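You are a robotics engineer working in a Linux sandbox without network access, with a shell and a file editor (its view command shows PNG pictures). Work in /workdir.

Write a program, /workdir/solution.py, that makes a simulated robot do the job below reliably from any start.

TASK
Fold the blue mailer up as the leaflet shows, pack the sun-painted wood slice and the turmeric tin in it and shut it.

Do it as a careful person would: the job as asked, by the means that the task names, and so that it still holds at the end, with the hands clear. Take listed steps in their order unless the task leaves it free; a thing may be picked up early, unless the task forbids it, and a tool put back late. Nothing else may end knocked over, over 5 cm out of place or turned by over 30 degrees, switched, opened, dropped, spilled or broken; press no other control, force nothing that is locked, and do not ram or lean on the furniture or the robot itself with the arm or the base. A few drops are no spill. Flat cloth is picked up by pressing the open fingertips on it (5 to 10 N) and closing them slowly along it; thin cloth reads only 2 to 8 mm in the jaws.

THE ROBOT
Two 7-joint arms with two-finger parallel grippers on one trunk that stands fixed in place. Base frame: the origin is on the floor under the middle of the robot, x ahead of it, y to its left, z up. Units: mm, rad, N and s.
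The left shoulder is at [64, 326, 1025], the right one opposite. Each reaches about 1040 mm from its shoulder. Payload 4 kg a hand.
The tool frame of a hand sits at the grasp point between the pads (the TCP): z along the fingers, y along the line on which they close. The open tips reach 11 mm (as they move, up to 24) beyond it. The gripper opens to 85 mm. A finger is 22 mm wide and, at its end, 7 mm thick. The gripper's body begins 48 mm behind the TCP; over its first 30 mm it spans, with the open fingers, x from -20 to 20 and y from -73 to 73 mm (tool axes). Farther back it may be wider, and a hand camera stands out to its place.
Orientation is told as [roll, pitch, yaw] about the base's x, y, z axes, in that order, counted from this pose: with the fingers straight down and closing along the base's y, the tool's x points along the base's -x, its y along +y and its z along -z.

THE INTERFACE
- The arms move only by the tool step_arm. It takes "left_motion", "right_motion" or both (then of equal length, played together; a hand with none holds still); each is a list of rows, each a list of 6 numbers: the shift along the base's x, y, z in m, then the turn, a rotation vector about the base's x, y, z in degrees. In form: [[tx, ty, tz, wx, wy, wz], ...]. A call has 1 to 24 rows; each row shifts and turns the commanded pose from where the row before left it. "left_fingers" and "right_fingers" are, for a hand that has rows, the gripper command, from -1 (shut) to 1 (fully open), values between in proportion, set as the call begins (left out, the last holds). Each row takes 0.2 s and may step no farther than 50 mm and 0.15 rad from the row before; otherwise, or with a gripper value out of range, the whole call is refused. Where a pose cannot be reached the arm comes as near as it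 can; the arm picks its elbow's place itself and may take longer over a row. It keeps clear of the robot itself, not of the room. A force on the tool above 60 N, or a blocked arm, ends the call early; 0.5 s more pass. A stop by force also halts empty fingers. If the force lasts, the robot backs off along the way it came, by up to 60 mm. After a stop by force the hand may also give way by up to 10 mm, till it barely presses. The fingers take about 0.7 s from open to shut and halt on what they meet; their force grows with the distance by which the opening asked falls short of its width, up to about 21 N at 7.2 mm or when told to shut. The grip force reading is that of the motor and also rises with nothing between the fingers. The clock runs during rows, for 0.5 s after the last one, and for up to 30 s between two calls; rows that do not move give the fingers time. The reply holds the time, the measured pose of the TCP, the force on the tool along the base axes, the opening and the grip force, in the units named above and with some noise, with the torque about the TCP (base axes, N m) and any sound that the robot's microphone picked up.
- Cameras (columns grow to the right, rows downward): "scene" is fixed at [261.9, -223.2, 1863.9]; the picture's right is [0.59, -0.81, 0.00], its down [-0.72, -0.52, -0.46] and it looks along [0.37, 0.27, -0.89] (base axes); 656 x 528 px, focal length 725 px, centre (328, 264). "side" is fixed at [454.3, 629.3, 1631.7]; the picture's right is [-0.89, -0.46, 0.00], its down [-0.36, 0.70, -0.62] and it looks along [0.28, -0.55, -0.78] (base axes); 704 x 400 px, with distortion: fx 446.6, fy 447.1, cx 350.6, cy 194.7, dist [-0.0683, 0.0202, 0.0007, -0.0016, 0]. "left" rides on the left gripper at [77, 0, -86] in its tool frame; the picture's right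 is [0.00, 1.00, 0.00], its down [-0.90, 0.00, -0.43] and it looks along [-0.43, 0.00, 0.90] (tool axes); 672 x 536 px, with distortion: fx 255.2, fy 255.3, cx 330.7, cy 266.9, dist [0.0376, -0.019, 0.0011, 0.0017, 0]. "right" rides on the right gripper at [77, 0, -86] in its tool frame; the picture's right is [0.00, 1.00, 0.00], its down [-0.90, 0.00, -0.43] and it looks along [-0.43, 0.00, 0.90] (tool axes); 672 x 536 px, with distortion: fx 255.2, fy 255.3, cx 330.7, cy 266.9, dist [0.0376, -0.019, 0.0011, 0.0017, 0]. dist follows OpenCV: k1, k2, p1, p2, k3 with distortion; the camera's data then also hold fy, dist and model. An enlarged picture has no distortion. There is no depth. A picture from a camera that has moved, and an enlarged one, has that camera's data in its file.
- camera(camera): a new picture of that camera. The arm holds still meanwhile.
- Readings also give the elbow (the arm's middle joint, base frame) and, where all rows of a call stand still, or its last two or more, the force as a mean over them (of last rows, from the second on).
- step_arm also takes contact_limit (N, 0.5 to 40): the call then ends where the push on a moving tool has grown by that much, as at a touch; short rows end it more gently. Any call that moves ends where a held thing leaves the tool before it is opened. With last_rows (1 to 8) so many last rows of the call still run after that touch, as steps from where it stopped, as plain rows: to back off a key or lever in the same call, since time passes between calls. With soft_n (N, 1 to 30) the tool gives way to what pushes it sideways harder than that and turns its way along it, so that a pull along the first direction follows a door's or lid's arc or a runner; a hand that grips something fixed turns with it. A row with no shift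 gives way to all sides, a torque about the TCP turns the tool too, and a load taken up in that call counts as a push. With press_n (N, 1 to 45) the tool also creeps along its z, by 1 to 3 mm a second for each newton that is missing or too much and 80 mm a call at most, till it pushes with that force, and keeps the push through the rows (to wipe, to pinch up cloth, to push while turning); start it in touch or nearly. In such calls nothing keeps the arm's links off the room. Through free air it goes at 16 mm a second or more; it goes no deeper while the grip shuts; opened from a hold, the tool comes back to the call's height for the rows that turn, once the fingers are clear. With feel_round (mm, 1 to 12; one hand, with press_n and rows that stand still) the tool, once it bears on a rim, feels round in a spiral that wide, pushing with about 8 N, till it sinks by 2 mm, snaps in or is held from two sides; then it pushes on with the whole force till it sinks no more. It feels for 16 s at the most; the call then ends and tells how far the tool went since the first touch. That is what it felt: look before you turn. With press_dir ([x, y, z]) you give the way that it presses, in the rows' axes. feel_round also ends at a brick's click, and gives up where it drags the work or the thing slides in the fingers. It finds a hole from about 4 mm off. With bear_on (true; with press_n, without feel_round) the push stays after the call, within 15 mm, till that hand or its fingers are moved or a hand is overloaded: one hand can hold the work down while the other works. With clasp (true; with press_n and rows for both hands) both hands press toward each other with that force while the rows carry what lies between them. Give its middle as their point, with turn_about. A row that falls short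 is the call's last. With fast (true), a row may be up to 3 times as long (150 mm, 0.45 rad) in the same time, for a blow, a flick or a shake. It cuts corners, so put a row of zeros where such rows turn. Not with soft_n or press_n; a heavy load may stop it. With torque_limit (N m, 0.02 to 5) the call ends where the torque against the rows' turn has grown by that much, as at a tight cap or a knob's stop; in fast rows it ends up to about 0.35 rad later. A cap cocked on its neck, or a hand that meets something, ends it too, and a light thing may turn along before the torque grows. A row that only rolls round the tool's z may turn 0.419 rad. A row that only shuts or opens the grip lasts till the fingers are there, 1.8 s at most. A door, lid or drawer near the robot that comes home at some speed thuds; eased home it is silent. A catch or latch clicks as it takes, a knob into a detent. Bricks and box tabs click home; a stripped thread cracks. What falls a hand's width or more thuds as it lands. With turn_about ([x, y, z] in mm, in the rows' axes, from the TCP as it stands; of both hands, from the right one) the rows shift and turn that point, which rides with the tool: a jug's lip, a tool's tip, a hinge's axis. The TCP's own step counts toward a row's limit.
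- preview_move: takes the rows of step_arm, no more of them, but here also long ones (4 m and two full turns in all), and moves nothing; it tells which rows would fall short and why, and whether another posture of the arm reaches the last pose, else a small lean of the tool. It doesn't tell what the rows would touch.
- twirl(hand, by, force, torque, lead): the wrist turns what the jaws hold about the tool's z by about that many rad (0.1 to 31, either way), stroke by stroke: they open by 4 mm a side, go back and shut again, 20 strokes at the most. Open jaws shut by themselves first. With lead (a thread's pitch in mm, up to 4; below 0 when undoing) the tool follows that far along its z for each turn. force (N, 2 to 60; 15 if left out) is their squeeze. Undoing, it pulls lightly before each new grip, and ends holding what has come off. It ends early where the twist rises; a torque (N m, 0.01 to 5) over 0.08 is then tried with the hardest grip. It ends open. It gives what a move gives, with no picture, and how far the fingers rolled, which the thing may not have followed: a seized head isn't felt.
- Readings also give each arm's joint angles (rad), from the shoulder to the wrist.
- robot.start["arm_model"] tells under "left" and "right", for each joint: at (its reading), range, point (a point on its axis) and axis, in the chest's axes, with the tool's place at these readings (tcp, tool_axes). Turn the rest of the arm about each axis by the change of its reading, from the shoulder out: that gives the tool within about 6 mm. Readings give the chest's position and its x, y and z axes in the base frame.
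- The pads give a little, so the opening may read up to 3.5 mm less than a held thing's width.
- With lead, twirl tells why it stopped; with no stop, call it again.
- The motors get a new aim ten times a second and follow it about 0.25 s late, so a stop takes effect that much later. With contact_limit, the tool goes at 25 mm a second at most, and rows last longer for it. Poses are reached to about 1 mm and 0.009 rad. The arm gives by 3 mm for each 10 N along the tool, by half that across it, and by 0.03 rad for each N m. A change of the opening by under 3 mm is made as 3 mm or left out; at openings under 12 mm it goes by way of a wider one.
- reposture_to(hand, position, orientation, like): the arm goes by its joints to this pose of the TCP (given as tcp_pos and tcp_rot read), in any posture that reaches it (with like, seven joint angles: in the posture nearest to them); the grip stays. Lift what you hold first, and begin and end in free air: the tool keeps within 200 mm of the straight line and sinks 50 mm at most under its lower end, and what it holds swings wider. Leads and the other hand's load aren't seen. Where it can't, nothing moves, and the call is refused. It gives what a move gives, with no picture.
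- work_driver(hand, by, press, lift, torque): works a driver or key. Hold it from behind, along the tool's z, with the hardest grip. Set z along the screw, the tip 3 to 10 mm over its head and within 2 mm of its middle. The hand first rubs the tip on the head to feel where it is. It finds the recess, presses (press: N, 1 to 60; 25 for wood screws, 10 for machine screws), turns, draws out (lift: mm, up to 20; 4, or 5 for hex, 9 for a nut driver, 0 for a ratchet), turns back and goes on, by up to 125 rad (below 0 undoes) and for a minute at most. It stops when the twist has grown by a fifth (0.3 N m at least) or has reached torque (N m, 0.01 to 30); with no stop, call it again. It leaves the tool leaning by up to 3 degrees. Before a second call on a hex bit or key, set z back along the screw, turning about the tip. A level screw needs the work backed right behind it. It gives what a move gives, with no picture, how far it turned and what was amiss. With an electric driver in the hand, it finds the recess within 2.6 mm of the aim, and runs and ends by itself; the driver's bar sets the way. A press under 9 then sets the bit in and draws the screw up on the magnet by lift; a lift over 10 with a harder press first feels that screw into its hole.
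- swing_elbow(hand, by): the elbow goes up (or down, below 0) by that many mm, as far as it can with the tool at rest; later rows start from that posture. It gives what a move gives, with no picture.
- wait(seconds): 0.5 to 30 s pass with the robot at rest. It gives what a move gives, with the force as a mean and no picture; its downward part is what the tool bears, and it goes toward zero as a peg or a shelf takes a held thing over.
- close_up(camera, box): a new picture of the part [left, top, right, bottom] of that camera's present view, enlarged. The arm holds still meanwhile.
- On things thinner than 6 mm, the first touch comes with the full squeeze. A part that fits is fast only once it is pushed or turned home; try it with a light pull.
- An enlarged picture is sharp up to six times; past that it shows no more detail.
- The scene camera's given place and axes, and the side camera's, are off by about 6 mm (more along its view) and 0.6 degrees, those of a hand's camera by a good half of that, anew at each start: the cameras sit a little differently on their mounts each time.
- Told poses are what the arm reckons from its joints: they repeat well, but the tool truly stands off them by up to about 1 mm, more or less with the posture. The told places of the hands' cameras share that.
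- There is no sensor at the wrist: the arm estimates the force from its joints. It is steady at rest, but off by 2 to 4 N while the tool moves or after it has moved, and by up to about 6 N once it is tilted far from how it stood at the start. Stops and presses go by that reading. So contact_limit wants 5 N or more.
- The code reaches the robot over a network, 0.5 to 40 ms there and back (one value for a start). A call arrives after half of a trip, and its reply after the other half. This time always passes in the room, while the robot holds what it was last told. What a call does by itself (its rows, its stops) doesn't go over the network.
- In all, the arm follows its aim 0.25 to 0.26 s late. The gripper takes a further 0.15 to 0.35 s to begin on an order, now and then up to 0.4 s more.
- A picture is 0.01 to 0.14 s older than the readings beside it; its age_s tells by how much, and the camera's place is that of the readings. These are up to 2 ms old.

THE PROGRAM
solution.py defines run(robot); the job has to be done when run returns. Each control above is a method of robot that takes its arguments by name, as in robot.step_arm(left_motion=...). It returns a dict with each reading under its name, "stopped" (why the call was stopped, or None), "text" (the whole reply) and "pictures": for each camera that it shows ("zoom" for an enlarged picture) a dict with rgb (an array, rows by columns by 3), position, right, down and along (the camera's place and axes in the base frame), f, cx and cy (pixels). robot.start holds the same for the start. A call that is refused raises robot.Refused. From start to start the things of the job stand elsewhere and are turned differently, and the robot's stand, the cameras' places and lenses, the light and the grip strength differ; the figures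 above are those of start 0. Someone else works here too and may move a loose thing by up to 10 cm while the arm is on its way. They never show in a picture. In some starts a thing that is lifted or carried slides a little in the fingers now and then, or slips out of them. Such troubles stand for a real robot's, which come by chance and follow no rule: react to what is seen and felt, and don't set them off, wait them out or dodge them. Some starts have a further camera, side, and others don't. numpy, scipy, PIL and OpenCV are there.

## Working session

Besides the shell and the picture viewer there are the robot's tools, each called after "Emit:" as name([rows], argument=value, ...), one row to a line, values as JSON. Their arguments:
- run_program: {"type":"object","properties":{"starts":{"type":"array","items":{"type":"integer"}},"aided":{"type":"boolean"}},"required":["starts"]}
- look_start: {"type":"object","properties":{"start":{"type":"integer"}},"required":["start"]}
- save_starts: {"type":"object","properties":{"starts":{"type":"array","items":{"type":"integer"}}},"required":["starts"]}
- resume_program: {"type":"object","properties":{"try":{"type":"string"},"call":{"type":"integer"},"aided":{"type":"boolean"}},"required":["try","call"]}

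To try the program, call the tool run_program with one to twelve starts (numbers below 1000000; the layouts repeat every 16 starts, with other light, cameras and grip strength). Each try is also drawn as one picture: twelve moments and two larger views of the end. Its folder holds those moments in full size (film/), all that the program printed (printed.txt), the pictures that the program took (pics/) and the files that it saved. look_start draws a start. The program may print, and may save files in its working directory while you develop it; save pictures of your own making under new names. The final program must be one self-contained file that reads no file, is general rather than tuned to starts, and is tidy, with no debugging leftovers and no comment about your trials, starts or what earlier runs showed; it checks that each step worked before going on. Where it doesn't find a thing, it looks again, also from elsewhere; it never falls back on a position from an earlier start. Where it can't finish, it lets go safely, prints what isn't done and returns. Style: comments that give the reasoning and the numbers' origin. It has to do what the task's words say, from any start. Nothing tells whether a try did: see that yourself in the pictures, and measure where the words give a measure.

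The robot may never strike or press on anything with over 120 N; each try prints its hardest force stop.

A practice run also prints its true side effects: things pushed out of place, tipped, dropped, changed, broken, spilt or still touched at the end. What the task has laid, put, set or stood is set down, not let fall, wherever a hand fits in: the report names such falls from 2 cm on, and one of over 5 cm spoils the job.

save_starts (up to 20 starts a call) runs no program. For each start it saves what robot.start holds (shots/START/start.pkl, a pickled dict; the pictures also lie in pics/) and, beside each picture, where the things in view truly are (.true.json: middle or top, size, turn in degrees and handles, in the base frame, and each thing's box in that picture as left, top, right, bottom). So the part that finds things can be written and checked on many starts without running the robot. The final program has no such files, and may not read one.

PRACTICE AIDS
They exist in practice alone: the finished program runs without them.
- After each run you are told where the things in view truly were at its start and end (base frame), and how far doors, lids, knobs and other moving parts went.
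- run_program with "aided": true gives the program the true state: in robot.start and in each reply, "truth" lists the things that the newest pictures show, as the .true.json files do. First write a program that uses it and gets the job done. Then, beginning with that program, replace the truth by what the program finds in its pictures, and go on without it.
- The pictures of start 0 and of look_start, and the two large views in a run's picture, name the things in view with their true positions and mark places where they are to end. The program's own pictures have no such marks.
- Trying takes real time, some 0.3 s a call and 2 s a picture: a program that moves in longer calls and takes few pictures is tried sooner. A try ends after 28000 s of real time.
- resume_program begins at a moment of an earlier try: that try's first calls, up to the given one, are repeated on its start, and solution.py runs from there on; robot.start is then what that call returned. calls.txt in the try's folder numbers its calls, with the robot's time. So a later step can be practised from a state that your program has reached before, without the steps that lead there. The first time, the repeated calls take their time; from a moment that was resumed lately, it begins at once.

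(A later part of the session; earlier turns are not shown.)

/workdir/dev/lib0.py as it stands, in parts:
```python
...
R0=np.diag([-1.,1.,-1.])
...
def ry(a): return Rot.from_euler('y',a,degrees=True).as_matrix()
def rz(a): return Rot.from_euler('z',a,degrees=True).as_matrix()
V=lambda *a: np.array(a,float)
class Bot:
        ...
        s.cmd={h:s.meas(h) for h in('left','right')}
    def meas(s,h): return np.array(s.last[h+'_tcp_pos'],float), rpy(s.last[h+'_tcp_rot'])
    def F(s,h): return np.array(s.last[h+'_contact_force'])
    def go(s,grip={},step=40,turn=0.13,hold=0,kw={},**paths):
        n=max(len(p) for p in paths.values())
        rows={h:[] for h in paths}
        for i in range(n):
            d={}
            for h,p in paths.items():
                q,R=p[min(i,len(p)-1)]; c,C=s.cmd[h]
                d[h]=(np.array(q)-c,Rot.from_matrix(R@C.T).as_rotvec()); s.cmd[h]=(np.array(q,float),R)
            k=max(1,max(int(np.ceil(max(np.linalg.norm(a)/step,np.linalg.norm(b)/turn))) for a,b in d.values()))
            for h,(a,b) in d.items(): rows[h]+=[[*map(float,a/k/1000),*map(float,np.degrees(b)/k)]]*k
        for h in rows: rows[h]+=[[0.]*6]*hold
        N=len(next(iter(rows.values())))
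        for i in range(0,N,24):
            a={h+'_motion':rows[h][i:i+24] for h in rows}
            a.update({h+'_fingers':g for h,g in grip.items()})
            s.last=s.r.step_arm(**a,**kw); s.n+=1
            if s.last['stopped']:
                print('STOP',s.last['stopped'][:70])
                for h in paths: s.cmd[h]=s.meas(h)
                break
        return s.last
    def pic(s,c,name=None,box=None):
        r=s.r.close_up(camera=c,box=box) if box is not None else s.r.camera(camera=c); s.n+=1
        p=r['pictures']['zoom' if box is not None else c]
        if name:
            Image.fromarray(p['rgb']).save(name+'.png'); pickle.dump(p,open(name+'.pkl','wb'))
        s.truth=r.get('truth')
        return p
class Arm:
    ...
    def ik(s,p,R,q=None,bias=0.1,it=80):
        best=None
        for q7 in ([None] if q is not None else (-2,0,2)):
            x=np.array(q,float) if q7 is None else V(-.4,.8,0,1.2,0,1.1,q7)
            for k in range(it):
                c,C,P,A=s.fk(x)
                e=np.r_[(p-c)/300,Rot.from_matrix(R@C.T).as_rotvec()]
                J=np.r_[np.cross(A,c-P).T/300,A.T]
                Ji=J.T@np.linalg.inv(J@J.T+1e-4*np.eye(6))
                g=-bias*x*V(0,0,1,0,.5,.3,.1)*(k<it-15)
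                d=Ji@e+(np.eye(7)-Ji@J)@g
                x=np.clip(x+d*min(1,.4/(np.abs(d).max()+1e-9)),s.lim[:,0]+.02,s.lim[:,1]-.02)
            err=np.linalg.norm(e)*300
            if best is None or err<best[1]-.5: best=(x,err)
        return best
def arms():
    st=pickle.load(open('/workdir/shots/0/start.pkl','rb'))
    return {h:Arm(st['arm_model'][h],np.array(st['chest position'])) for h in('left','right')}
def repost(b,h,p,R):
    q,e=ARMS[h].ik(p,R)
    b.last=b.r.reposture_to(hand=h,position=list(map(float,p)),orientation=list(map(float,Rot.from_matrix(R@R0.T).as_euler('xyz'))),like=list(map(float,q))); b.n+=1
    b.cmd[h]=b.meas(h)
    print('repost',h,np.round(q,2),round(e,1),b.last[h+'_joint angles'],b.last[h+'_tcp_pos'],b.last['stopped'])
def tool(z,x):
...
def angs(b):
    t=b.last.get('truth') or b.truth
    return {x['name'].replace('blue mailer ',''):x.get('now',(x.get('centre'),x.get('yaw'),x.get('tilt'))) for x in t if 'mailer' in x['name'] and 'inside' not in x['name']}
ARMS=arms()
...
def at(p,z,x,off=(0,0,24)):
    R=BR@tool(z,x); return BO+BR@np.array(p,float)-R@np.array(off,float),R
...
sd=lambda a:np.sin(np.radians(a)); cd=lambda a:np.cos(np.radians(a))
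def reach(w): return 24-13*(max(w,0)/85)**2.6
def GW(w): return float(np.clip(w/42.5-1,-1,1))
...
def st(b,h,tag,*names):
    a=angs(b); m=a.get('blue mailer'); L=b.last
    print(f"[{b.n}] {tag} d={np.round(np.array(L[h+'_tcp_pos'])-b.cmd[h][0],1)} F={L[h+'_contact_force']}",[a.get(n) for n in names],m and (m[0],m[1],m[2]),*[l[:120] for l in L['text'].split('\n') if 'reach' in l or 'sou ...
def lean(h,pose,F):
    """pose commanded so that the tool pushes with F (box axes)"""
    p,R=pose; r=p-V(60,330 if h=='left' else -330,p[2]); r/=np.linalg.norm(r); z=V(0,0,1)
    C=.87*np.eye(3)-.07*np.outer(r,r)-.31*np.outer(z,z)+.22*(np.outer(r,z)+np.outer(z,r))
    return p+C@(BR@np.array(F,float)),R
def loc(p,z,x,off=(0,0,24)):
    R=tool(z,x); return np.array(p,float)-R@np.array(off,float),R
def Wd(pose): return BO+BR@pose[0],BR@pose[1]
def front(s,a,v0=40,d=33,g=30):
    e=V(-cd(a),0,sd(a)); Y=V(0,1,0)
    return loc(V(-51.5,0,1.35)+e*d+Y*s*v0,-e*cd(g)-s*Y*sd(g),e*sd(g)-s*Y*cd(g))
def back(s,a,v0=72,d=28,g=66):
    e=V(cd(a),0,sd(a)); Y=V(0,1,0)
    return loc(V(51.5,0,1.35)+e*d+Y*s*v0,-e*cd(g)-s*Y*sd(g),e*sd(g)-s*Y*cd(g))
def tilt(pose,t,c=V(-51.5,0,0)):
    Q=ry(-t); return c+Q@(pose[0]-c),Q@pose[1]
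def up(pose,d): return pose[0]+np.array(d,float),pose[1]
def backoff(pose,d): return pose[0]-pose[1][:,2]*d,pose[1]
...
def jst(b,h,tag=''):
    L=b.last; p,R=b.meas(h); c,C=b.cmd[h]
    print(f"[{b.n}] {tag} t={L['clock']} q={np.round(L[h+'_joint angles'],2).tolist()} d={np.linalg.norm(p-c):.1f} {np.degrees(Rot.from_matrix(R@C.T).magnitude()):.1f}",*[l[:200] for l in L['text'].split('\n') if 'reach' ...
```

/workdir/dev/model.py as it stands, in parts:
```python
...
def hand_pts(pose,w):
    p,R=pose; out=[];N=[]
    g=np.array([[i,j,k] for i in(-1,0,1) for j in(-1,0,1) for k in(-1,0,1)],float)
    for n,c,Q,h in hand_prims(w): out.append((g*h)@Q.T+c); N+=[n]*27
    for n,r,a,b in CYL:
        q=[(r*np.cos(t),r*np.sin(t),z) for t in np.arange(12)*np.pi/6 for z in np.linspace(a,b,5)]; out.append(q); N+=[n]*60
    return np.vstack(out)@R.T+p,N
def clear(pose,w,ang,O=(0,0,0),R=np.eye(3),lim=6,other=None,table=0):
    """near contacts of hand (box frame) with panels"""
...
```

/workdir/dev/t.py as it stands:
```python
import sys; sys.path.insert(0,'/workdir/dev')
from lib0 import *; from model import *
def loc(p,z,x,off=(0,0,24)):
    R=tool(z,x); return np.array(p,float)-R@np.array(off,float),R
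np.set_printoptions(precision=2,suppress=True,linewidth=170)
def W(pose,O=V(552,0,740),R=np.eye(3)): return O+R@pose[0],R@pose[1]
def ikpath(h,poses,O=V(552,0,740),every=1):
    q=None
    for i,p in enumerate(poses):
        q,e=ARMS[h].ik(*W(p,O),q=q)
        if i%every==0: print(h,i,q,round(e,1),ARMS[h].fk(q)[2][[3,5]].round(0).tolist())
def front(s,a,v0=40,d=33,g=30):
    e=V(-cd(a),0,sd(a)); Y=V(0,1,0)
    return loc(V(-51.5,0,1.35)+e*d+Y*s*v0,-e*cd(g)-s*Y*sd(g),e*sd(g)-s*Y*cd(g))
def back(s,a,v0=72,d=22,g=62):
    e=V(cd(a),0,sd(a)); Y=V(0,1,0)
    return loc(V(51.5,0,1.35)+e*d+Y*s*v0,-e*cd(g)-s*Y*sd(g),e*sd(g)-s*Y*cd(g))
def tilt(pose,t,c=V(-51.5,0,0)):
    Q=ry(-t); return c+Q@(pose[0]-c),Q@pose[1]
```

Emit:
run_program(starts=[0], aided=true)

```text
start 0: the program ran to its end; ended at 49 s after 21 calls; force stops 2, the hardest at 73 N; side effects: none; picture: runs/015_start0/film.png
truly, at the start (base frame, mm): blue mailer middle [622.0, 9.0, 741.0], turned -89.0 degrees; sun-painted wood slice middle [696.0, 347.0, 748.0], turned -61.0 degrees; blue mailer inside top [626.0, 9.0, 743.0], turned -89.0 degrees; turmeric tin middle [814.0, -197.0, 748.0], turned -102.0 degrees; blue mailer left inner wall middle [619.0, 186.0, 741.0], turned to -0.0 degrees (shut 90.0, open 0.0); blue mailer left front ear middle [541.0, 110.0, 741.0], turned to -0.0 degrees (shut 90.0, open 0.0); blue mailer left wall top middle [620.0, 154.0, 741.0], turned to -0.0 degrees (shut 90.0, open 0.0); blue mailer left outer wall middle [620.0, 122.0, 741.0], turned to -0.0 degrees (shut 90.0, open 0.0); blue mailer front wall middle [541.0, 7.0, 741.0], turned to 0.0 degrees (shut 90.0, open 0.0); blue mailer left back ear middle [700.0, 112.0, 741.0],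 turned to 0.0 degrees (shut 90.0, open 0.0)
truly, at the end (base frame, mm): blue mailer middle [640.0, 49.0, 742.0], turned -83.0 degrees; sun-painted wood slice middle [696.0, 347.0, 748.0], turned -61.0 degrees; blue mailer inside top [644.0, 49.0, 743.0], turned -83.0 degrees; turmeric tin middle [814.0, -197.0, 748.0], turned -102.0 degrees; blue mailer right front ear middle [573.0, -62.0, 742.0], turned to -0.1 degrees (shut 90.0, open 0.0); blue mailer front wall middle [560.0, 40.0, 742.0], turned to -0.4 degrees (shut 90.0, open 0.0); blue mailer right outer wall middle [653.0, -63.0, 742.0], turned to 0.3 degrees (shut 90.0, open 0.0); blue mailer right wall top middle [657.0, -96.0, 742.0], turned to 0.1 degrees (shut 90.0, open 0.0); blue mailer right inner wall middle [661.0, -128.0, 742.0], turned to 0.1 degrees (shut 90.0, open 0.0); blue mailer left front ear middle [549.0, 141.0, 742.0], turned to 0.8 degrees (shut 90.0, open 0.0); blue mailer right back ear middle [731.0, -44.0, 742.0], turned to 0.3 degrees (shut 90.0, open 0.0); blue mailer back wall middle [721.0, 58.0, 742.0], turned to 0.1 degrees (shut 90.0, open 0.0); blue mailer left outer wall middle [627.0, 161.0, 742.0], turned to 0.3 degrees (shut 90.0, open 0.0); blue mailer left wall top middle [623.0, 194.0, 742.0], turned to -0.1 degrees (shut 90.0, open 0.0); blue mailer left back ear middle [708.0, 160.0, 742.0], turned to 0.4 degrees (shut 90.0, open 0.0); blue mailer right lid wing middle [811.0, -25.0, 742.0], turned to 0.3 degrees (shut 90.0, open 0.0)
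truly, parts that move: blue mailer left inner wall turns from 90 (shut) to 0 (open) degrees: -0 at the start, -0.2 to -0 on the way, -0.2 at the end; blue mailer left front ear turns from 90 (shut) to 0 (open) degrees: -0 at the start, -0 to 1.1 on the way, 0.8 at the end; blue mailer left wall top turns from 90 (shut) to 0 (open) degrees: -0 at the start, -0.1 to -0 on the way, -0.1 at the end; blue mailer left outer wall turns from 90 (shut) to 0 (open) degrees: -0 at the start, -0 to 0.3 on the way, 0.3 at the end; blue mailer front wall turns from 90 (shut) to 0 (open) degrees: 0 at the start, -0.5 to 0 on the way, -0.4 at the end; blue mailer left back ear turns from 90 (shut) to 0 (open) degrees: 0 at the start, 0 to 0.5 on the way, 0.4 at the end; blue mailer right front ear turns from 90 (shut) to 0 (open) degrees: -0 at the start, -0.1 to 1.2 on the way, -0.1 at the end; blue mailer right outer wall turns from 90 (shut) to 0 (open) degrees: -0 at the start, -0 to 0.3 on the way, 0.3 at the end
g 0 [ 1.88  1.35  0.89  2.29 -0.7  -0.42  0.63] 0.0
refused it found no way there; nothing moved
g 15 [ 1.38  1.23  0.4   2.49 -0.59 -1.29  0.77] 0.0
[1] 25 t=10.5 q=[1.39, 1.23, 0.42, 2.48, -0.6, -1.26, 0.76] d=0.0 0.0
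[2] 45 t=12.0 q=[1.15, 0.81, 0.44, 2.44, -0.15, -0.78, 0.88] d=0.1 0.2
[3] 65 t=13.5 q=[0.68, 0.58, 0.1, 2.17, 0.24, -0.12, 0.76] d=0.5 0.3
[4] 85 t=15.1 q=[0.15, 0.71, -0.47, 1.78, 0.22, 0.51, 0.92] d=0.8 0.3
[5] 105 t=16.6 q=[0.07, 0.94, -0.56, 1.35, 0.1, 1.05, 1.03] d=0.4 0.5
[6] 125 t=18.1 q=[0.13, 1.24, -0.55, 0.8, 0.02, 1.61, 1.04] d=0.3 0.4
g 55 [-0.34  1.68 -0.37  2.26  1.11 -1.46  2.36] 0.0
[7] 5 t=24.4 q=[-0.1, 1.14, -0.72, 1.72, 0.5, -0.17, 1.97] d=0.0 0.0
[8] 25 t=26.9 q=[-0.55, 1.63, -0.68, 2.36, 0.81, -1.02, 2.3] d=1.6 1.3
[9] 45 t=28.4 q=[-0.58, 1.42, -0.84, 2.34, 0.55, -0.69, 1.97] d=1.4 1.2
[10] 65 t=30.1 q=[-0.62, 1.31, -1.0, 2.18, 0.4, -0.23, 1.67] d=1.8 1.3
[11] 85 t=31.6 q=[-0.61, 1.3, -1.08, 1.94, 0.24, 0.22, 1.49] d=1.9 1.0
[12] 105 t=33.1 q=[-0.54, 1.33, -1.07, 1.66, 0.1, 0.63, 1.34] d=1.8 1.0
[13] 125 t=34.7 q=[-0.44, 1.41, -1.0, 1.36, -0.01, 0.98, 1.17] d=1.8 1.3
g 70 [-1.08  2.18 -1.13  2.05  0.78  0.1   3.03] 12.2
[14] 5 t=37.9 q=[-0.66, 1.6, -1.12, 1.64, 0.21, 0.63, 1.8] d=0.0 0.0
[15] 25 t=41.5 q=[-0.96, 1.98, -1.12, 2.1, 0.85, -0.02, 2.44] d=1.8 1.3
[16] 45 t=43.0 q=[-0.88, 1.82, -1.15, 2.08, 0.62, 0.02, 2.18] d=1.3 1.5
[17] 65 t=44.5 q=[-0.81, 1.7, -1.18, 1.99, 0.33, 0.17, 2.03] d=1.5 1.4
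[18] 85 t=46.0 q=[-0.75, 1.62, -1.18, 1.85, 0.14, 0.38, 1.8] d=1.2 1.5
[19] 105 t=47.6 q=[-0.67, 1.58, -1.13, 1.66, -0.0, 0.61, 1.58] d=1.4 1.3
[20] 125 t=49.1 q=[-0.58, 1.58, -1.06, 1.47, -0.13, 0.84, 1.36] d=1.7 1.6
```

```bash
cd /workdir && python3 - <<'E'
s=open('dev/lib0.py').read()
s=s.replace("g=-bias*x*V(0,0,1,0,.5,.3,.1)","g=-bias*x*V(0,0,.3,0,1.5,.2,.1)")
s+='''
def TR(b,*names):
    a=angs(b); m=a.get('blue mailer')
    return ' '.join(f'{n}={a.get(n)}' for n in names)+(f' box={m[0]},{m[1]+90},{m[2]}' if m else '')
def S(b,h,tag,*names):
    L=b.last; p,R=b.meas(h); c,C=b.cmd[h]
    print(f"[{b.n}] {tag} d={np.round(p-c,1).tolist()} F={L[h+'_contact_force']} w={L[h+'_grip_width']}",TR(b,*names),*[l[:160] for l in L['text'].split('\\n') if 'reach' in l or 'sound' in l or 'hear' in l or 'clear' in l or 'click' in l])
def setbox(b):
    global BO,BR
    T={t['name']:t for t in (b.last.get('truth') or b.truth)}
    m=T['blue mailer']; BO=V(*m['centre'][:2],740); BR=rz(m['yaw']+90)
def G(b,grip={},**k):
    for h in('left','right'):
        if h in k: k[h]=[Wd(p) for p in k[h]]
    return b.go(grip=grip,**k)
def arange(a,b,s): return np.linspace(a,b,max(1,int(np.ceil(abs(b-a)/s)))+1)[1:]
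'''
open('dev/lib0.py','w').write(s)
E
cat > dev/e1.py <<'E'
def run(robot):
    global BO,BR
    b=Bot(robot); X=(-1,0,0); dn=(sd(15),0,-cd(15)); o=(11,0,24)
    repost(b,'right',*at((58,-170,120),dn,X,o)); repost(b,'left',*at((58,170,120),dn,X,o))
    def two(u,z,F=(0,0,0)): return dict(left=[lean('left',at((u,170,z),dn,X,o),F)],right=[lean('right',at((u,-170,z),dn,X,o),F)])
    b.go(**two(58,8),grip={'left':-1,'right':-1},hold=2)
    b.go(**two(58,0,(0,0,-3)),step=4)
    b.go(**two(48-70,0,(-2,0,-3)),step=6,hold=1); S(b,'left','pulled')
    b.go(**two(-15,120)); S(b,'left','up'); setbox(b)
    P=lambda a: front(-1,a,g=55,d=36)
    G(b,right=[up(P(8),(-55,0,110)),up(P(8),(-55,0,0))],grip={'right':GW(30)},hold=2); jst(b,'right')
    G(b,right=[P(8)],step=12,hold=1); S(b,'right','in','front wall')
    G(b,right=[P(8)],grip={'right':-1},hold=3); S(b,'right','shut','front wall')
    b.pic('left','l1'); a0=8
    for a in (30,60,90,105,120):
        G(b,right=[P(x) for x in arange(a0,a,4)],hold=1); S(b,'right',a,'front wall'); a0=a
    G(b,right=[P(x) for x in arange(120,90,4)],hold=1); S(b,'right',90,'front wall')
    G(b,right=[P(90)],grip={'right':GW(25)},hold=3); S(b,'right','open','front wall')
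    b.pic('left','l2')
    G(b,right=[P(90)],grip={'right':-1},hold=3); S(b,'right','shut','front wall')
    BO=BO+V(23,0,0)
    G(b,right=[up(P(90),(0,0,2)),P(90)],step=8,hold=1); S(b,'right','carried','front wall')
    G(b,right=[tilt(P(90),t) for t in arange(0,45,4)],hold=1); S(b,'right','tilted','front wall','back wall')
    B=lambda a,t: tilt(back(1,a),t)
    G(b,left=[up(backoff(B(0,45),80),(0,0,40)),backoff(B(0,45),80)],grip={'left':GW(35)},hold=1); jst(b,'left')
    b.pic('left','l3')
    G(b,left=[B(0,45)],step=12,hold=1); S(b,'left','in','front wall','back wall','left back ear')
    b.pic('left','l4')
E
cat dev/lib0.py dev/e1.py > solution.py
```

```text
(no output)
```

Emit:
run_program(starts=[0], aided=true)

```text
start 0: the program ran to its end; ended at 64 s after 25 calls; force stops 0; side effects: none; picture: runs/016_start0/film.png
truly, at the start (base frame, mm): blue mailer middle [622.0, 9.0, 741.0], turned -89.0 degrees; sun-painted wood slice middle [696.0, 347.0, 748.0], turned -61.0 degrees; blue mailer inside top [626.0, 9.0, 743.0], turned -89.0 degrees; turmeric tin middle [814.0, -197.0, 748.0], turned -102.0 degrees; blue mailer left inner wall middle [619.0, 186.0, 741.0], turned to -0.0 degrees (shut 90.0, open 0.0); blue mailer left front ear middle [541.0, 110.0, 741.0], turned to -0.0 degrees (shut 90.0, open 0.0); blue mailer left wall top middle [620.0, 154.0, 741.0], turned to -0.0 degrees (shut 90.0, open 0.0); blue mailer left outer wall middle [620.0, 122.0, 741.0], turned to -0.0 degrees (shut 90.0, open 0.0); blue mailer front wall middle [541.0, 7.0, 741.0], turned to 0.0 degrees (shut 90.0, open 0.0); blue mailer left back ear middle [700.0, 112.0, 741.0], turned to 0.0 degrees (shut 90.0, open 0.0)
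truly, at the end (base frame, mm): blue mailer middle [547.0, 7.0, 741.0], turned -89.0 degrees; sun-painted wood slice middle [696.0, 347.0, 748.0], turned -61.0 degrees; blue mailer inside top [551.0, 7.0, 743.0], turned -89.0 degrees; turmeric tin middle [814.0, -197.0, 748.0], turned -102.0 degrees; blue mailer left back ear middle [625.0, 111.0, 742.0], turned to 0.0 degrees (shut 90.0, open 0.0); blue mailer left outer wall middle [545.0, 120.0, 742.0], turned to 0.0 degrees (shut 90.0, open 0.0); blue mailer left wall top middle [544.0, 153.0, 742.0], turned to -0.1 degrees (shut 90.0, open 0.0); blue mailer left lid wing middle [706.0, 103.0, 742.0], turned to 0.0 degrees (shut 90.0, open 0.0); blue mailer back wall middle [628.0, 9.0, 741.0], turned to 0.0 degrees (shut 90.0, open 0.0); blue mailer left inner wall middle [544.0, 185.0, 742.0], turned to 0.1 degrees (shut 90.0, open 0.0); blue mailer right outer wall middle [549.0, -106.0, 742.0], turned to 0.0 degrees (shut 90.0, open 0.0); blue mailer right wall top middle [549.0, -139.0, 742.0], turned to -0.1 degrees (shut 90.0, open 0.0); blue mailer lid middle [707.0, 10.0, 742.0], turned to 0.0 degrees (shut 90.0, open 0.0); blue mailer right front ear middle [469.0, -97.0, 742.0], turned to 0.0 degrees (shut 90.0, open 0.0); blue mailer right inner wall middle [550.0, -171.0, 742.0], turned to 0.0 degrees (shut 90.0, open 0.0); blue mailer left front ear middle [465.0, 108.0, 742.0], turned to 0.0 degrees (shut 90.0, open 0.0)
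truly, parts that move: blue mailer left inner wall turns from 90 (shut) to 0 (open) degrees: -0 at the start, -0 to 0.1 on the way, 0.1 at the end; blue mailer left front ear turns from 90 (shut) to 0 (open) degrees: -0 at the start, -0 to -0 on the way, 0 at the end; blue mailer left wall top turns from 90 (shut) to 0 (open) degrees: -0 at the start, -0.1 to -0 on the way, -0.1 at the end; blue mailer left outer wall turns from 90 (shut) to 0 (open) degrees: -0 at the start, -0 to -0 on the way, 0 at the end; blue mailer front wall turns from 90 (shut) to 0 (open) degrees: 0 at the start, 0 to 0 on the way, -0 at the end; blue mailer left back ear turns from 90 (shut) to 0 (open) degrees: 0 at the start, 0 to 0 on the way, 0 at the end; blue mailer right inner wall turns from 90 (shut) to 0 (open) degrees: -0 at the start, -0 to 0.1 on the way, 0 at the end; blue mailer right wall top turns from 90 (shut) to 0 (open) degrees: -0 at the start, -0.1 to -0 on the way, -0.1 at the end
repost right [ 0.29  0.77 -0.02  1.27  0.12  0.85  2.79] 0.0 [0.253, 0.77, -0.082, 1.274, 0.175, 0.853, 2.752] [686.8, -160.5, 885.7] None
repost left [ 0.26  0.75 -0.02  1.32  0.12  0.83  2.78] 0.0 [0.239, 0.749, -0.058, 1.318, 0.155, 0.827, 2.759] [682.5, 180.0, 885.6] None
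[5] pulled d=[-0.2, -0.1, 1.4] F=[3.0, -0.4, 3.6] w=0.0  box=[549.0, 7.0, 742.0],1.0,0
[6] up d=[-0.3, 0.2, 0.5] F=[0.6, 1.1, -1.8] w=0.0  box=[547.0, 7.0, 741.0],1.0,0
[7]  t=32.0 q=[-0.66, 1.33, -0.98, 2.53, 0.36, -0.79, 2.78] d=128.6 19.0 right hand out of reach, approached as far as the arm can: row 11 (row 11: joint 4 at its end (1 is at the shoulder); short by 14.0 mm and 0.087 rad)
[8] in d=[48.2, -23.1, 117.9] F=[-3.8, 0.0, -1.6] w=30.0 front wall=-0.0 box=[547.0, 7.0, 741.0],1.0,0
[9] shut d=[48.1, -23.3, 116.8] F=[-3.7, 0.1, -1.9] w=0.0 front wall=-0.0 box=[547.0, 7.0, 741.0],1.0,0
[11] 30 d=[48.1, -22.3, 117.1] F=[-4.2, -0.2, -2.5] w=0.0 front wall=-0.0 box=[547.0, 7.0, 741.0],1.0,0
[12] 60 d=[47.6, -23.2, 116.7] F=[-3.4, 0.5, -0.4] w=0.0 front wall=-0.0 box=[547.0, 7.0, 741.0],1.0,0
[13] 90 d=[47.4, -23.2, 116.5] F=[-1.7, 0.2, 0.4] w=0.0 front wall=-0.0 box=[547.0, 7.0, 741.0],1.0,0
[14] 105 d=[48.0, -22.4, 116.4] F=[-1.9, 1.1, -0.5] w=0.0 front wall=-0.0 box=[547.0, 7.0, 741.0],1.0,0
[15] 120 d=[47.8, -22.0, 116.8] F=[-2.9, 0.4, -0.6] w=0.0 front wall=-0.0 box=[547.0, 7.0, 741.0],1.0,0
[16] 90 d=[47.8, -22.9, 117.0] F=[-1.7, 2.6, -1.5] w=0.0 front wall=-0.0 box=[547.0, 7.0, 741.0],1.0,0
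[17] open d=[47.7, -22.9, 117.0] F=[-1.9, 2.3, -1.5] w=24.8 front wall=-0.0 box=[547.0, 7.0, 741.0],1.0,0
[19] shut d=[47.7, -22.9, 117.0] F=[-1.8, 2.5, -1.6] w=0.0 front wall=-0.0 box=[547.0, 7.0, 741.0],1.0,0
[20] carried d=[47.9, -22.8, 116.8] F=[-0.8, 1.4, -1.5] w=0.0 front wall=-0.0 box=[547.0, 7.0, 741.0],1.0,0
[21] tilted d=[48.0, -23.1, 116.7] F=[-3.0, 0.2, -1.4] w=0.0 front wall=-0.0 back wall=0.0 box=[547.0, 7.0, 741.0],1.0,0
[22]  t=61.4 q=[-0.26, 1.34, -0.2, 0.81, -0.89, 1.71, 1.4] d=1.5 0.3
[24] in d=[-0.8, -0.5, 1.2] F=[0.5, 2.1, -0.3] w=34.8 front wall=None back wall=0.0 left back ear=0.0 box=[547.0, 7.0, 741.0],1.0,0
```

```bash
cd /workdir && cat > dev/dry.py <<'E'
# kinematic dry run: python3 dev/dry.py [run call]  (joint state from q=... in env)
import sys,os,pickle,numpy as np
src=open('/workdir/solution.py').read(); g={'__name__':'sol'}; exec(src,g)
Rot=g['Rot']; ARMS=g['ARMS']; R0=g['R0']
class Fake:
    class Refused(Exception): pass
    def __init__(s):
        s.start=pickle.load(open('/workdir/shots/0/start.pkl','rb')); s.st=dict(s.start); s.n=0
        s.q={h:np.array(s.start[h+'_joint angles']) for h in ARMS}; s.c={h:(np.array(s.start[h+'_tcp_pos']),g['rpy'](s.start[h+'_tcp_rot'])) for h in ARMS}
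        if os.path.exists('/tmp/dry_in.pkl') and len(sys.argv)>1: s.q,s.c=pickle.load(open('/tmp/dry_in.pkl','rb'))[int(sys.argv[1])]; s.n=int(sys.argv[1])
        s.log={}; s.start=s.rep()
    def rep(s):
        for h in ARMS:
            s.st[h+'_tcp_pos']=list(s.c[h][0]); s.st[h+'_tcp_rot']=list(Rot.from_matrix(s.c[h][1]@R0.T).as_euler('xyz')); s.st[h+'_joint angles']=list(s.q[h])
        s.st.update(text='',stopped=None,truth=[],pictures={}); s.log[s.n]=(dict(s.q),dict(s.c)); return dict(s.st)
    def step_arm(s,**k):
        s.n+=1
        for h in ARMS:
            worst=None
            for r in k.get(h+'_motion',[]):
                p,R=s.c[h]; s.c[h]=(p+np.array(r[:3])*1000,Rot.from_rotvec(np.radians(r[3:])).as_matrix()@R)
                if not any(r): continue
                q,e=ARMS[h].ik(*s.c[h],q=s.q[h],it=20,bias=.05); s.q[h]=q; L=ARMS[h].lim
                m=np.minimum(q-L[:,0],L[:,1]-q); m[3]=min(q[3]-.35,2.53-q[3])
                if worst is None or (m.min()-e/10)<worst[0]: worst=(m.min()-e/10,q.round(2).tolist(),round(e,1))
            if worst and worst[0]<.08: print('!! call',s.n,h,*worst)
        return s.rep()
    def reposture_to(s,hand,position,orientation,like):
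        s.n+=1; s.c[hand]=(np.array(position),g['rpy'](orientation)); s.q[hand]=np.array(like); return s.rep()
    def wait(s,**k): return s.rep()
f=Fake()
B=g['Bot']
def pic(s,*a,**k): s.n+=1; s.r.n+=1
B.pic=pic
for n in ('S','st','say','jst'): g[n]=lambda *a,**k:None
nominal=iter(g.get('NOMINAL',[]))
def setbox(b):
    x,y,t=next(nominal,(*g['BO'][:2],0)); g['BO']=np.array([x,y,740.]); g['BR']=g['rz'](t)
g['setbox']=setbox
g['run'](f); print('dry calls',f.n)
if len(sys.argv)<=1: pickle.dump(f.log,open('/tmp/dry_in.pkl','wb'))
else:
    old=pickle.load(open('/tmp/dry_in.pkl','rb')); old.update(f.log); pickle.dump(old,open('/tmp/dry_in.pkl','wb'))
E
python3 - <<'E'
s=open('dev/lib0.py').read()
s=s.replace("""            if s.last['stopped']:
                print('STOP'""","""            if 'out of reach' in s.last['text']: raise RuntimeError([l for l in s.last['text'].split('\\n') if 'reach' in l])
            if s.last['stopped']:
                print('STOP'""")
open('dev/lib0.py','w').write(s)
s=open('dev/e1.py').read()
s=s.replace("g=55,d=36","g=64,d=38,v0=48").replace("up(P(8),(-55,0,110)),up(P(8),(-55,0,0))","up(P(60),(0,0,70)),up(P(25),(-25,0,45)),up(P(8),(-42,0,15)),up(P(8),(-42,0,0))")
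open('dev/e1.py','w').write('NOMINAL=[(548,7,1)]\n'+s)
E
cat dev/lib0.py dev/e1.py > solution.py; time python3 dev/dry.py
cat > /tmp/a.py <<'E'
exec(open('/workdir/dev/t.py').read())
P=lambda a: front(-1,a,48,38,64)
for p in (up(P(60),(0,0,70)),up(P(25),(-25,0,45)),up(P(16),(-33,0,30)),up(P(12),(-38,0,22)),up(P(8),(-42,0,15)),up(P(8),(-42,0,0)),up(P(8),(-20,0,0)),P(8)): print(clear(p,30,{},table=-100,lim=15))
for a in (8,20,40,60,125):
    X,N=hand_pts(P(a),30 if a==8 else 3); m=X[:,2]<3
    print(a,clear(P(a),2.7,dict(front=a),lim=12,table=-100),X[m,0].max() if m.any() else None)
E
python3 /tmp/a.py
```

```text
repost right [ 0.29  0.77 -0.02  1.27  0.12  0.85  2.79] 0.0 [np.float64(0.28503158044745625), np.float64(0.7678908689976696), np.float64(-0.022675744088839028), np.float64(1.274037867323946), np.float64(0.11785541940022959), np.float64(0.8514636914703646), np.float64(2.789556128503188)] [np.float64(686.7810138439962), np.float64(-160.11200016191177), np.float64(886.0292293270654)] None
repost left [ 0.26  0.75 -0.02  1.32  0.12  0.83  2.78] 0.0 [np.float64(0.2568075325316568), np.float64(0.7471767845753194), np.float64(-0.023799909131956894), np.float64(1.3164902602951627), np.float64(0.12098916897335711), np.float64(0.830007909125866), np.float64(2.7846664821530824)] [np.float64(682.0338725286869), np.float64(179.85485800125164), np.float64(886.0292293270654)] None
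!! call 7 right -0.8289275233519745 [-1.16, 2.18, -0.89, 2.21, 0.88, -0.17, 3.02] 8.5
!! call 9 right -0.8986866803496825 [-1.1, 2.18, -1.02, 2.11, 0.8, -0.09, 3.02] 9.2
!! call 12 right 0.01997123710158087 [-1.06, 2.15, -1.02, 2.13, 0.69, -0.13, 3.03] 0.0
!! call 23 left 0.07828262238798793 [-0.14, 1.32, -0.49, 0.43, -0.29, 1.92, 1.64] 0.0
dry calls 26


front/fol-:15.0
front/pad-:11.8 front/fol-:13.6
front/pad-:12.2

front/pad-:8.2 front/fol-:14.2 fearR/pad-:9.4 fearR/spr-:11.7
front/pad-:5.4 front/spr-:8.4 fearR/spr-:5.7 fearR/palm:5.8
8 front/pad+:-0.0 front/pad-:-0.0 fearR/pad+:-0.0 fearR/pad-:-0.0 -81.62568238849592
20 front/pad+:-0.0 front/pad-:-0.0 fearR/pad+:-0.0 fearR/pad-:-0.0 -84.09134587638269
40 front/pad-:-0.0 front/pad+:-0.0 fearR/pad-:-0.0 fearR/pad+:-0.0 -124.19286611364694
60 front/pad-:-0.0 front/pad+:-0.0 fearR/pad-:-0.0 fearR/pad+:-0.0 None
125 front/pad+:-0.0 front/pad-:0.0 fearR/pad+:-0.0 fearR/pad-:0.0 None
real	0m1.156s
user	0m1.223s
sys	0m0.079s
```

```bash
cd /workdir && cat > /tmp/a.py <<'E'
exec(open('/workdir/dev/t.py').read())
def margin(h,poses,O,R=np.eye(3)):
    q=None; worst=(9,)
    for p in poses:
        q,e=ARMS[h].ik(*W(p,O,R),q=q,it=80 if q is None else 25,bias=.05); L=ARMS[h].lim
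        m=np.minimum(q-L[:,0],L[:,1]-q); m[3]=min(q[3]-.35,2.53-q[3]); v=m.min()-e/10
        if v<worst[0]: worst=(round(v,2),int(m.argmin())+1)
    return worst
for a0 in (8,20):
 for y0,yaw in ((-40,0),(0,0),(50,0),(0,15),(0,-15),(0,30),(0,-30)):
  out=[]
  for g in (0,20,40,48,54,58,62):
    P=lambda a: front(-1,a,48,37,g)
    path=[P(a) for a in range(120,a0,-8)]+[P(a0),up(P(a0),(-42,0,0)),up(P(a0),(-42,0,15)),up(P(25),(-25,0,45)),up(P(60),(0,0,70))]
    out.append(margin('right',path,V(548,y0,740),rz(yaw)))
  print(a0,y0,yaw,*[f'{float(a):5.2f}/{b}' for a,b in out])
E
python3 /tmp/a.py
```

```text
8 -40 0  0.05/4 -11.65/4 -9.36/4 -5.03/4  0.02/7  0.02/7 -0.55/2
8 0 0  0.16/4 -6.43/4 -7.56/4 -4.23/4  0.02/7 -0.10/2 -0.57/2
8 50 0  0.22/4 -0.17/4 -3.61/4 -1.87/4  0.05/4 -0.13/2 -0.44/2
8 0 15 -7.45/4 -9.33/4  0.02/7  0.02/7  0.02/7  0.01/2 -0.49/2
8 0 -15  0.35/2  0.15/4 -4.54/4 -5.61/6 -4.52/4 -3.64/4 -2.19/4
8 0 30 -10.61/4  0.03/4  0.02/7  0.02/7 -0.01/2 -0.40/2 -0.74/2
8 0 -30  0.49/2  0.32/2  0.10/4 -0.19/4 -3.57/4 -4.92/4 -5.90/6
20 -40 0  0.05/4 -10.98/4 -9.42/4 -5.03/4  0.02/7  0.02/7  0.02/7
20 0 0  0.16/4 -6.76/4 -7.47/4 -4.23/4  0.02/7  0.02/7  0.02/7
20 50 0  0.22/4 -0.22/4 -3.70/4 -1.87/4  0.05/4  0.10/4  0.02/7
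20 0 15 -7.24/4 -9.33/4  0.06/4  0.02/7  0.02/7  0.02/7  0.02/7
20 0 -15  0.49/4  0.15/4 -4.31/4 -5.61/6 -4.48/4 -3.62/4 -2.19/4
20 0 30 -10.11/4  0.03/4  0.02/7  0.02/7  0.02/7  0.02/7  0.01/7
20 0 -30  0.69/2  0.38/4  0.09/4 -0.51/4 -3.41/4 -4.83/4 -5.90/6
```

```bash
cd /workdir && cat >> dev/lib0.py <<'E'
def ramp(s,a,w,v0=45,top=48,deep=26):
    """wall edge at angle a rests on the lower pad, 'deep' from its tip; hand as for the pinch at 'top'"""
    p,R=front(s,top,v0,59-deep,0); n=V(sd(top),0,cd(top))
    e=lambda a:59*V(-cd(a),0,sd(a))
    return p+e(a)-e(top)+n*(w-2.7)/2+R[:,2]*(24-reach(w)),R
def press(s,u,v,z,w=68,t=30):
    return loc((u,s*v,z),(0,-s*sd(t),-cd(t)),(0,-s,0),(-11,0,reach(w)))
def leanb(h,pose,F):
    p,R=lean(h,Wd(pose),F); return BR.T@(p-BO),BR.T@R
E
cat > dev/e1.py <<'E'
NOMINAL=[(566,7,1)]
def run(robot):
    global BO,BR
    b=Bot(robot); X=(-1,0,0); dn=(sd(15),0,-cd(15)); o=(11,0,24); FW='front wall'
    repost(b,'right',*at((58,-170,120),dn,X,o)); repost(b,'left',*at((58,170,120),dn,X,o))
    def two(u,z,F=(0,0,0)): return dict(left=[lean('left',at((u,170,z),dn,X,o),F)],right=[lean('right',at((u,-170,z),dn,X,o),F)])
    b.go(**two(58,8),grip={'left':-1,'right':-1},hold=2)
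    b.go(**two(58,0,(0,0,-3)),step=4)
    b.go(**two(48-53,0,(-2,0,-3)),step=6,hold=1); S(b,'left','pulled')
    b.go(**two(5,100)); S(b,'left','up'); setbox(b)
    P=lambda a: front(-1,a,45,33,0); w=40
    G(b,left=[press(1,0,45,90),press(1,0,45,10)],right=[up(ramp(-1,0,w),(-28,0,70)),up(ramp(-1,0,w),(-28,0,-3))],grip={'right':GW(w),'left':GW(68)},hold=1); jst(b,'right')
    G(b,left=[press(1,0,45,2),leanb('left',press(1,0,45,2),(0,0,-18))],step=4,hold=1); S(b,'left','hold')
    G(b,right=[up(ramp(-1,0,w),(0,0,-3))],step=8)
    G(b,right=[ramp(-1,a,w) for a in arange(0,48,4)],hold=1); S(b,'right','ramp',FW)
    b.pic('left','l0')
    G(b,right=[P(48)],grip={'right':-1},step=5,hold=2); S(b,'right','shut',FW)
    G(b,left=[press(1,0,45,12)],step=5); G(b,left=[press(1,0,150,120)]); S(b,'right','free',FW)
    b.pic('left','l1'); a0=48
    for a in (90,105,120):
        G(b,right=[P(x) for x in arange(a0,a,4)],hold=1); S(b,'right',a,FW); a0=a
    G(b,right=[P(x) for x in arange(120,90,4)],hold=1); S(b,'right',90,FW)
    G(b,right=[P(90)],grip={'right':GW(25)},hold=3); S(b,'right','open',FW)
    b.pic('left','l2')
    G(b,right=[P(90)],grip={'right':-1},hold=3); S(b,'right','shut',FW)
    G(b,right=[tilt(P(90),t) for t in arange(0,45,4)],hold=1); S(b,'right','tilted',FW,'back wall')
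    B=lambda a,t: tilt(back(1,a),t)
    G(b,left=[backoff(B(0,45),75)],grip={'left':GW(35)},hold=1); jst(b,'left')
    b.pic('left','l3')
    G(b,left=[B(0,45)],step=12,hold=1); S(b,'left','in',FW,'back wall','left back ear')
    b.pic('left','l4')
E
sed -i "s/print('repost',h,.*/print('repost',h,np.round(b.last[h+'_joint angles'],2),b.last['stopped'])/" dev/lib0.py
cat dev/lib0.py dev/e1.py > solution.py; python3 dev/dry.py
cat > /tmp/a.py <<'E'
exec(open('/workdir/dev/t.py').read())
import lib0
H=(press(1,0,45,2),68)
for a in (0,10,20,30,40,48): print(a,clear(ramp(-1,a,40),40,dict(front=a),table=-100,lim=10,other=H),'|',clear(*H,dict(front=a),lim=15))
print(clear(up(ramp(-1,0,40),(-28,0,-3)),40,{},table=-100,lim=15))
X,N=hand_pts(up(ramp(-1,0,40),(0,0,-3)),40); print(X[X[:,2]<2,0].max())
t=45; Q=ry(-t); c=V(-51.5,0,0); Ob=c-Q@c
print(clear(tilt(lib0.front(-1,90,45,33,0),t),3,dict(front=90),Ob,Q,lim=20))
for k in np.linspace(0,1,6):
    a=press(1,0,150,120); b=backoff(tilt(lib0.back(1,0),45),75)
    p=(a[0]+k*(b[0]-a[0]),Rot.from_rotvec(Rot.from_matrix(b[1]@a[1].T).as_rotvec()*k).as_matrix()@a[1])
    print(k,clear(p,50,dict(front=90),Ob,Q,lim=20))
E
python3 /tmp/a.py
```

```text
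repost right [ 0.29  0.77 -0.02  1.27  0.12  0.85  2.79] None
repost left [ 0.26  0.75 -0.02  1.32  0.12  0.83  2.78] None
dry calls 27
0 front/pad-:-0.0 front/pad+:5.1 other pad+/pad+:63 | base/pad+:-0.2 base/pad-:-0.2 front/fol+:6.0 front/pad+:9.7 back/fol-:6.0 back/pad-:9.7 table/pad+:1.9
10 front/pad-:-0.0 front/fol-:6.0 other pad+/pad+:63 | base/pad+:-0.2 base/pad-:-0.2 front/fol+:6.0 front/pad+:9.7 back/fol-:6.0 back/pad-:9.7 table/pad+:1.9
20 front/pad-:-0.0 front/fol-:6.0 other pad+/pad+:65 | base/pad+:-0.2 base/pad-:-0.2 front/fol+:6.0 front/pad+:9.7 back/fol-:6.0 back/pad-:9.7 table/pad+:1.9
30 front/pad-:-0.0 front/fol-:6.0 other cam/cou+:66 | base/pad+:-0.2 base/pad-:-0.2 front/fol+:6.0 front/pad+:9.7 back/fol-:6.0 back/pad-:9.7 table/pad+:1.9
40 front/pad-:-0.0 front/fol-:6.0 other cam/cou+:62 | base/pad+:-0.2 base/pad-:-0.2 front/fol+:6.0 front/pad+:9.7 back/fol-:6.0 back/pad-:9.7 table/pad+:1.9
48 front/pad-:-0.0 front/fol-:6.0 other cam/cou+:59 | base/pad+:-0.2 base/pad-:-0.2 front/fol+:5.9 front/pad+:9.7 back/fol-:6.0 back/pad-:9.7 table/pad+:1.9
front/pad+:2.0 front/fol+:10.4
-93.88840896898446
front/pad+:0.1 front/pad-:0.1 table/fol-:18.2
0.0 
0.2 bearL/pad-:17.5
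0.4 bearL/pad-:13.8
0.6000000000000001 bearL/pad-:16.4
0.8 
1.0 
```

```bash
cd /workdir && sed -i 's/; w=40/; w=50/; s/press(1,0,150,120)/press(1,0,200,150)/' dev/e1.py && cat dev/lib0.py dev/e1.py > solution.py; python3 dev/dry.py
```

```text
repost right [ 0.29  0.77 -0.02  1.27  0.12  0.85  2.79] None
repost left [ 0.26  0.75 -0.02  1.32  0.12  0.83  2.78] None
dry calls 27
```

Emit:
run_program(starts=[0], aided=true)

```text
start 0: the program ran to its end; ended at 65 s after 27 calls; force stops 0; side effects: gift box front is still touched; picture: runs/017_start0/film.png
truly, at the start (base frame, mm): blue mailer middle [622.0, 9.0, 741.0], turned -89.0 degrees; sun-painted wood slice middle [696.0, 347.0, 748.0], turned -61.0 degrees; blue mailer inside top [626.0, 9.0, 743.0], turned -89.0 degrees; turmeric tin middle [814.0, -197.0, 748.0], turned -102.0 degrees; blue mailer left inner wall middle [619.0, 186.0, 741.0], turned to -0.0 degrees (shut 90.0, open 0.0); blue mailer left front ear middle [541.0, 110.0, 741.0], turned to -0.0 degrees (shut 90.0, open 0.0); blue mailer left wall top middle [620.0, 154.0, 741.0], turned to -0.0 degrees (shut 90.0, open 0.0); blue mailer left outer wall middle [620.0, 122.0, 741.0], turned to -0.0 degrees (shut 90.0, open 0.0); blue mailer front wall middle [541.0, 7.0, 741.0], turned to 0.0 degrees (shut 90.0, open 0.0); blue mailer left back ear middle [700.0, 112.0, 741.0], turned to 0.0 degrees (shut 90.0, open 0.0)
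truly, at the end (base frame, mm): blue mailer middle [565.0, 7.0, 742.0], turned -89.0 degrees; sun-painted wood slice middle [696.0, 347.0, 748.0], turned -61.0 degrees; blue mailer inside top [569.0, 7.0, 743.0], turned -89.0 degrees; turmeric tin middle [814.0, -197.0, 748.0], turned -102.0 degrees; blue mailer front wall middle [493.0, 6.0, 762.0], turned to 44.2 degrees (shut 90.0, open 0.0); blue mailer right front ear middle [496.0, -97.0, 761.0], turned to 0.0 degrees (shut 90.0, open 0.0); blue mailer left back ear middle [643.0, 111.0, 742.0], turned to 0.8 degrees (shut 90.0, open 0.0); blue mailer left outer wall middle [563.0, 120.0, 742.0], turned to 0.1 degrees (shut 90.0, open 0.0); blue mailer left wall top middle [563.0, 153.0, 742.0], turned to -0.1 degrees (shut 90.0, open 0.0); blue mailer right outer wall middle [567.0, -106.0, 742.0], turned to 0.0 degrees (shut 90.0, open 0.0); blue mailer left inner wall middle [562.0, 185.0, 742.0], turned to 0.1 degrees (shut 90.0, open 0.0); blue mailer left front ear middle [492.0, 108.0, 761.0], turned to 0.0 degrees (shut 90.0, open 0.0); blue mailer back wall middle [647.0, 8.0, 742.0], turned to -0.0 degrees (shut 90.0, open 0.0); blue mailer right wall top middle [568.0, -139.0, 742.0], turned to -0.0 degrees (shut 90.0, open 0.0); blue mailer left lid wing middle [724.0, 103.0, 742.0], turned to 0.7 degrees (shut 90.0, open 0.0); blue mailer right inner wall middle [569.0, -171.0, 742.0], turned to 0.0 degrees (shut 90.0, open 0.0)
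truly, parts that move: blue mailer left inner wall turns from 90 (shut) to 0 (open) degrees: -0 at the start, -0 to 0.1 on the way, 0.1 at the end; blue mailer left front ear turns from 90 (shut) to 0 (open) degrees: -0 at the start, -0 to -0 on the way, 0 at the end; blue mailer left wall top turns from 90 (shut) to 0 (open) degrees: -0 at the start, -0.1 to -0 on the way, -0.1 at the end; blue mailer left outer wall turns from 90 (shut) to 0 (open) degrees: -0 at the start, -0 to 0.9 on the way, 0.1 at the end; blue mailer front wall turns from 90 (shut) to 0 (open) degrees: 0 at the start, 0 to 119.3 on the way, 44.2 at the end; blue mailer left back ear turns from 90 (shut) to 0 (open) degrees: 0 at the start, 0 to 0.8 on the way, 0.8 at the end; blue mailer right inner wall turns from 90 (shut) to 0 (open) degrees: -0 at the start, -0 to -0 on the way, 0 at the end; blue mailer right wall top turns from 90 (shut) to 0 (open) degrees: -0 at the start, -0 to -0 on the way, -0 at the end
repost right [ 0.26  0.77 -0.07  1.28  0.16  0.85  2.76] None
repost left [ 0.24  0.75 -0.05  1.32  0.16  0.83  2.76] None
[5] pulled d=[0.0, -0.6, 1.5] F=[4.1, 0.9, 1.9] w=0.0  box=[565.0, 7.0, 742.0],1.0,0
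[6] up d=[-0.4, -0.2, 0.7] F=[1.1, 0.5, -0.7] w=0.0  box=[563.0, 7.0, 742.0],1.0,0
[7]  t=32.4 q=[1.33, 0.92, 0.44, 2.23, -0.75, -0.43, 1.24] d=0.7 0.3
[8] hold d=[1.6, -3.1, 9.5] F=[1.9, 0.0, 13.5] w=69.9  box=[563.0, 7.0, 741.0],1.0,0
[10] ramp d=[-2.1, -1.3, 0.2] F=[-5.5, -2.2, -3.8] w=50.8 front wall=44.5 box=[564.0, 7.0, 741.0],1.0,0
[12] shut d=[1.7, -0.7, 0.6] F=[0.8, 1.3, -1.2] w=2.7 front wall=47.2 box=[566.0, 9.0, 741.0],2.0,0
STOP stopped in row 5 (left hand): the held thing left the tool; the comman
[14] free d=[-0.2, -0.6, 1.3] F=[-1.9, 0.8, -0.6] w=2.7 front wall=46.8 box=[564.0, 8.0, 742.0],2.0,0
[16] 90 d=[-0.2, -0.6, 2.1] F=[0.2, 2.1, 1.1] w=2.7 front wall=89.0 box=[563.0, 8.0, 742.0],1.0,0
[17] 105 d=[-0.3, 0.1, 2.1] F=[-0.8, 0.4, 3.8] w=2.7 front wall=104.5 box=[562.0, 9.0, 741.0],1.0,0
[18] 120 d=[0.0, -0.3, 2.1] F=[1.4, 2.3, 3.3] w=2.7 front wall=119.3 box=[562.0, 8.0, 741.0],1.0,0
[19] 90 d=[-0.5, -0.2, 1.9] F=[-0.1, 1.6, 3.3] w=2.7 front wall=89.9 box=[562.0, 9.0, 741.0],1.0,0
[20] open d=[-0.5, -0.4, 0.9] F=[-0.2, 0.4, -1.1] w=24.8 front wall=64.7 box=[575.0, 9.0, 742.0],3.0,0
[22] shut d=[1.2, -0.1, 4.0] F=[0.3, 1.0, 4.2] w=2.7 front wall=89.3 box=[565.0, 7.0, 741.0],1.0,0
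[23] tilted d=[0.4, -0.1, 2.9] F=[-1.9, 0.4, 2.7] w=2.7 front wall=44.3 back wall=-0.0 box=[566.0, 7.0, 742.0],1.0,0
[24]  t=62.5 q=[-0.26, 1.33, -0.19, 0.85, -0.9, 1.7, 1.42] d=0.5 0.2
[26] in d=[0.3, 1.1, 0.0] F=[1.6, 3.3, 0.6] w=34.8 front wall=44.2 back wall=-0.0 left back ear=0.8 box=[565.0, 7.0, 742.0],1.0,0
```

```bash
cd /workdir && python3 - <<'E'
s=open('dev/lib0.py').read()
s=s.replace("""            if s.last['stopped']:
                print('STOP'""","""            if s.last['stopped'] and 'held thing left' in s.last['stopped']:
                print('(held thing left)')
                for h in paths: s.cmd[h]=s.meas(h)
                return s.go(step=step,turn=turn,hold=hold,kw=kw,**{h:[p[-1]] for h,p in paths.items()})
            if s.last['stopped']:
                print('STOP'""")
open('dev/lib0.py','w').write(s)
E
cat > dev/e1.py <<'E'
def run(robot):
    global BO,BR
    b=Bot(robot); FW='front wall'; BO=V(562,8,741.5); BR=rz(1)
    P=lambda a: front(-1,a,45,33,0)
    G(b,right=[P(x) for x in arange(90,65,4)],hold=1); S(b,'right',65,FW)
    G(b,right=[P(65)],grip={'right':GW(45)},hold=3); S(b,'right','open',FW)
    G(b,right=[backoff(P(65),45)],hold=1); S(b,'right','off',FW)
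    b.last=robot.wait(seconds=15); S(b,'right','wait',FW)
    P=lambda a: front(-1,a,45,38,55)
    for top in (120,135,148):
        setbox(b); BO[2]=741.5; a=angs(b)[FW]; e=V(-cd(a),0,sd(a))
        G(b,right=[up(P(a),e*45)]); G(b,right=[P(a)],step=10); G(b,right=[P(a)],grip={'right':-1},hold=3); S(b,'right','shut',FW)
        G(b,right=[P(x) for x in arange(a,top,4)],hold=1); S(b,'right',top,FW)
        if top==120: b.last=robot.wait(seconds=20); S(b,'right','held',FW)
        a=top*.52; e=V(-cd(a),0,sd(a))
        G(b,right=[P(x) for x in arange(top,a,4)],hold=1); S(b,'right',a,FW)
        G(b,right=[P(a)],grip={'right':GW(45)},hold=3)
        G(b,right=[up(P(a),e*45)],hold=1); S(b,'right','off',FW)
E
cat dev/lib0.py dev/e1.py > solution.py; head -24 runs/017_start0/calls.txt | cut -c1-120
```

```text
1 15.7 s reposture_to
2 21.8 s reposture_to
3 23.3 s step_arm
4 24.4 s step_arm
5 27.4 s step_arm
6 28.5 s step_arm
7 32.4 s step_arm
8 34.7 s step_arm
9 36.0 s step_arm
10 39.2 s step_arm
11 39.2 s camera
12 41.4 s step_arm
13 42.7 s step_arm
14 44.5 s step_arm
15 44.5 s camera
16 47.7 s step_arm
17 49.3 s step_arm
18 50.8 s step_arm
19 53.1 s step_arm
20 54.9 s step_arm
21 54.9 s camera
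22 57.1 s step_arm
23 60.2 s step_arm
24 62.5 s step_arm
```

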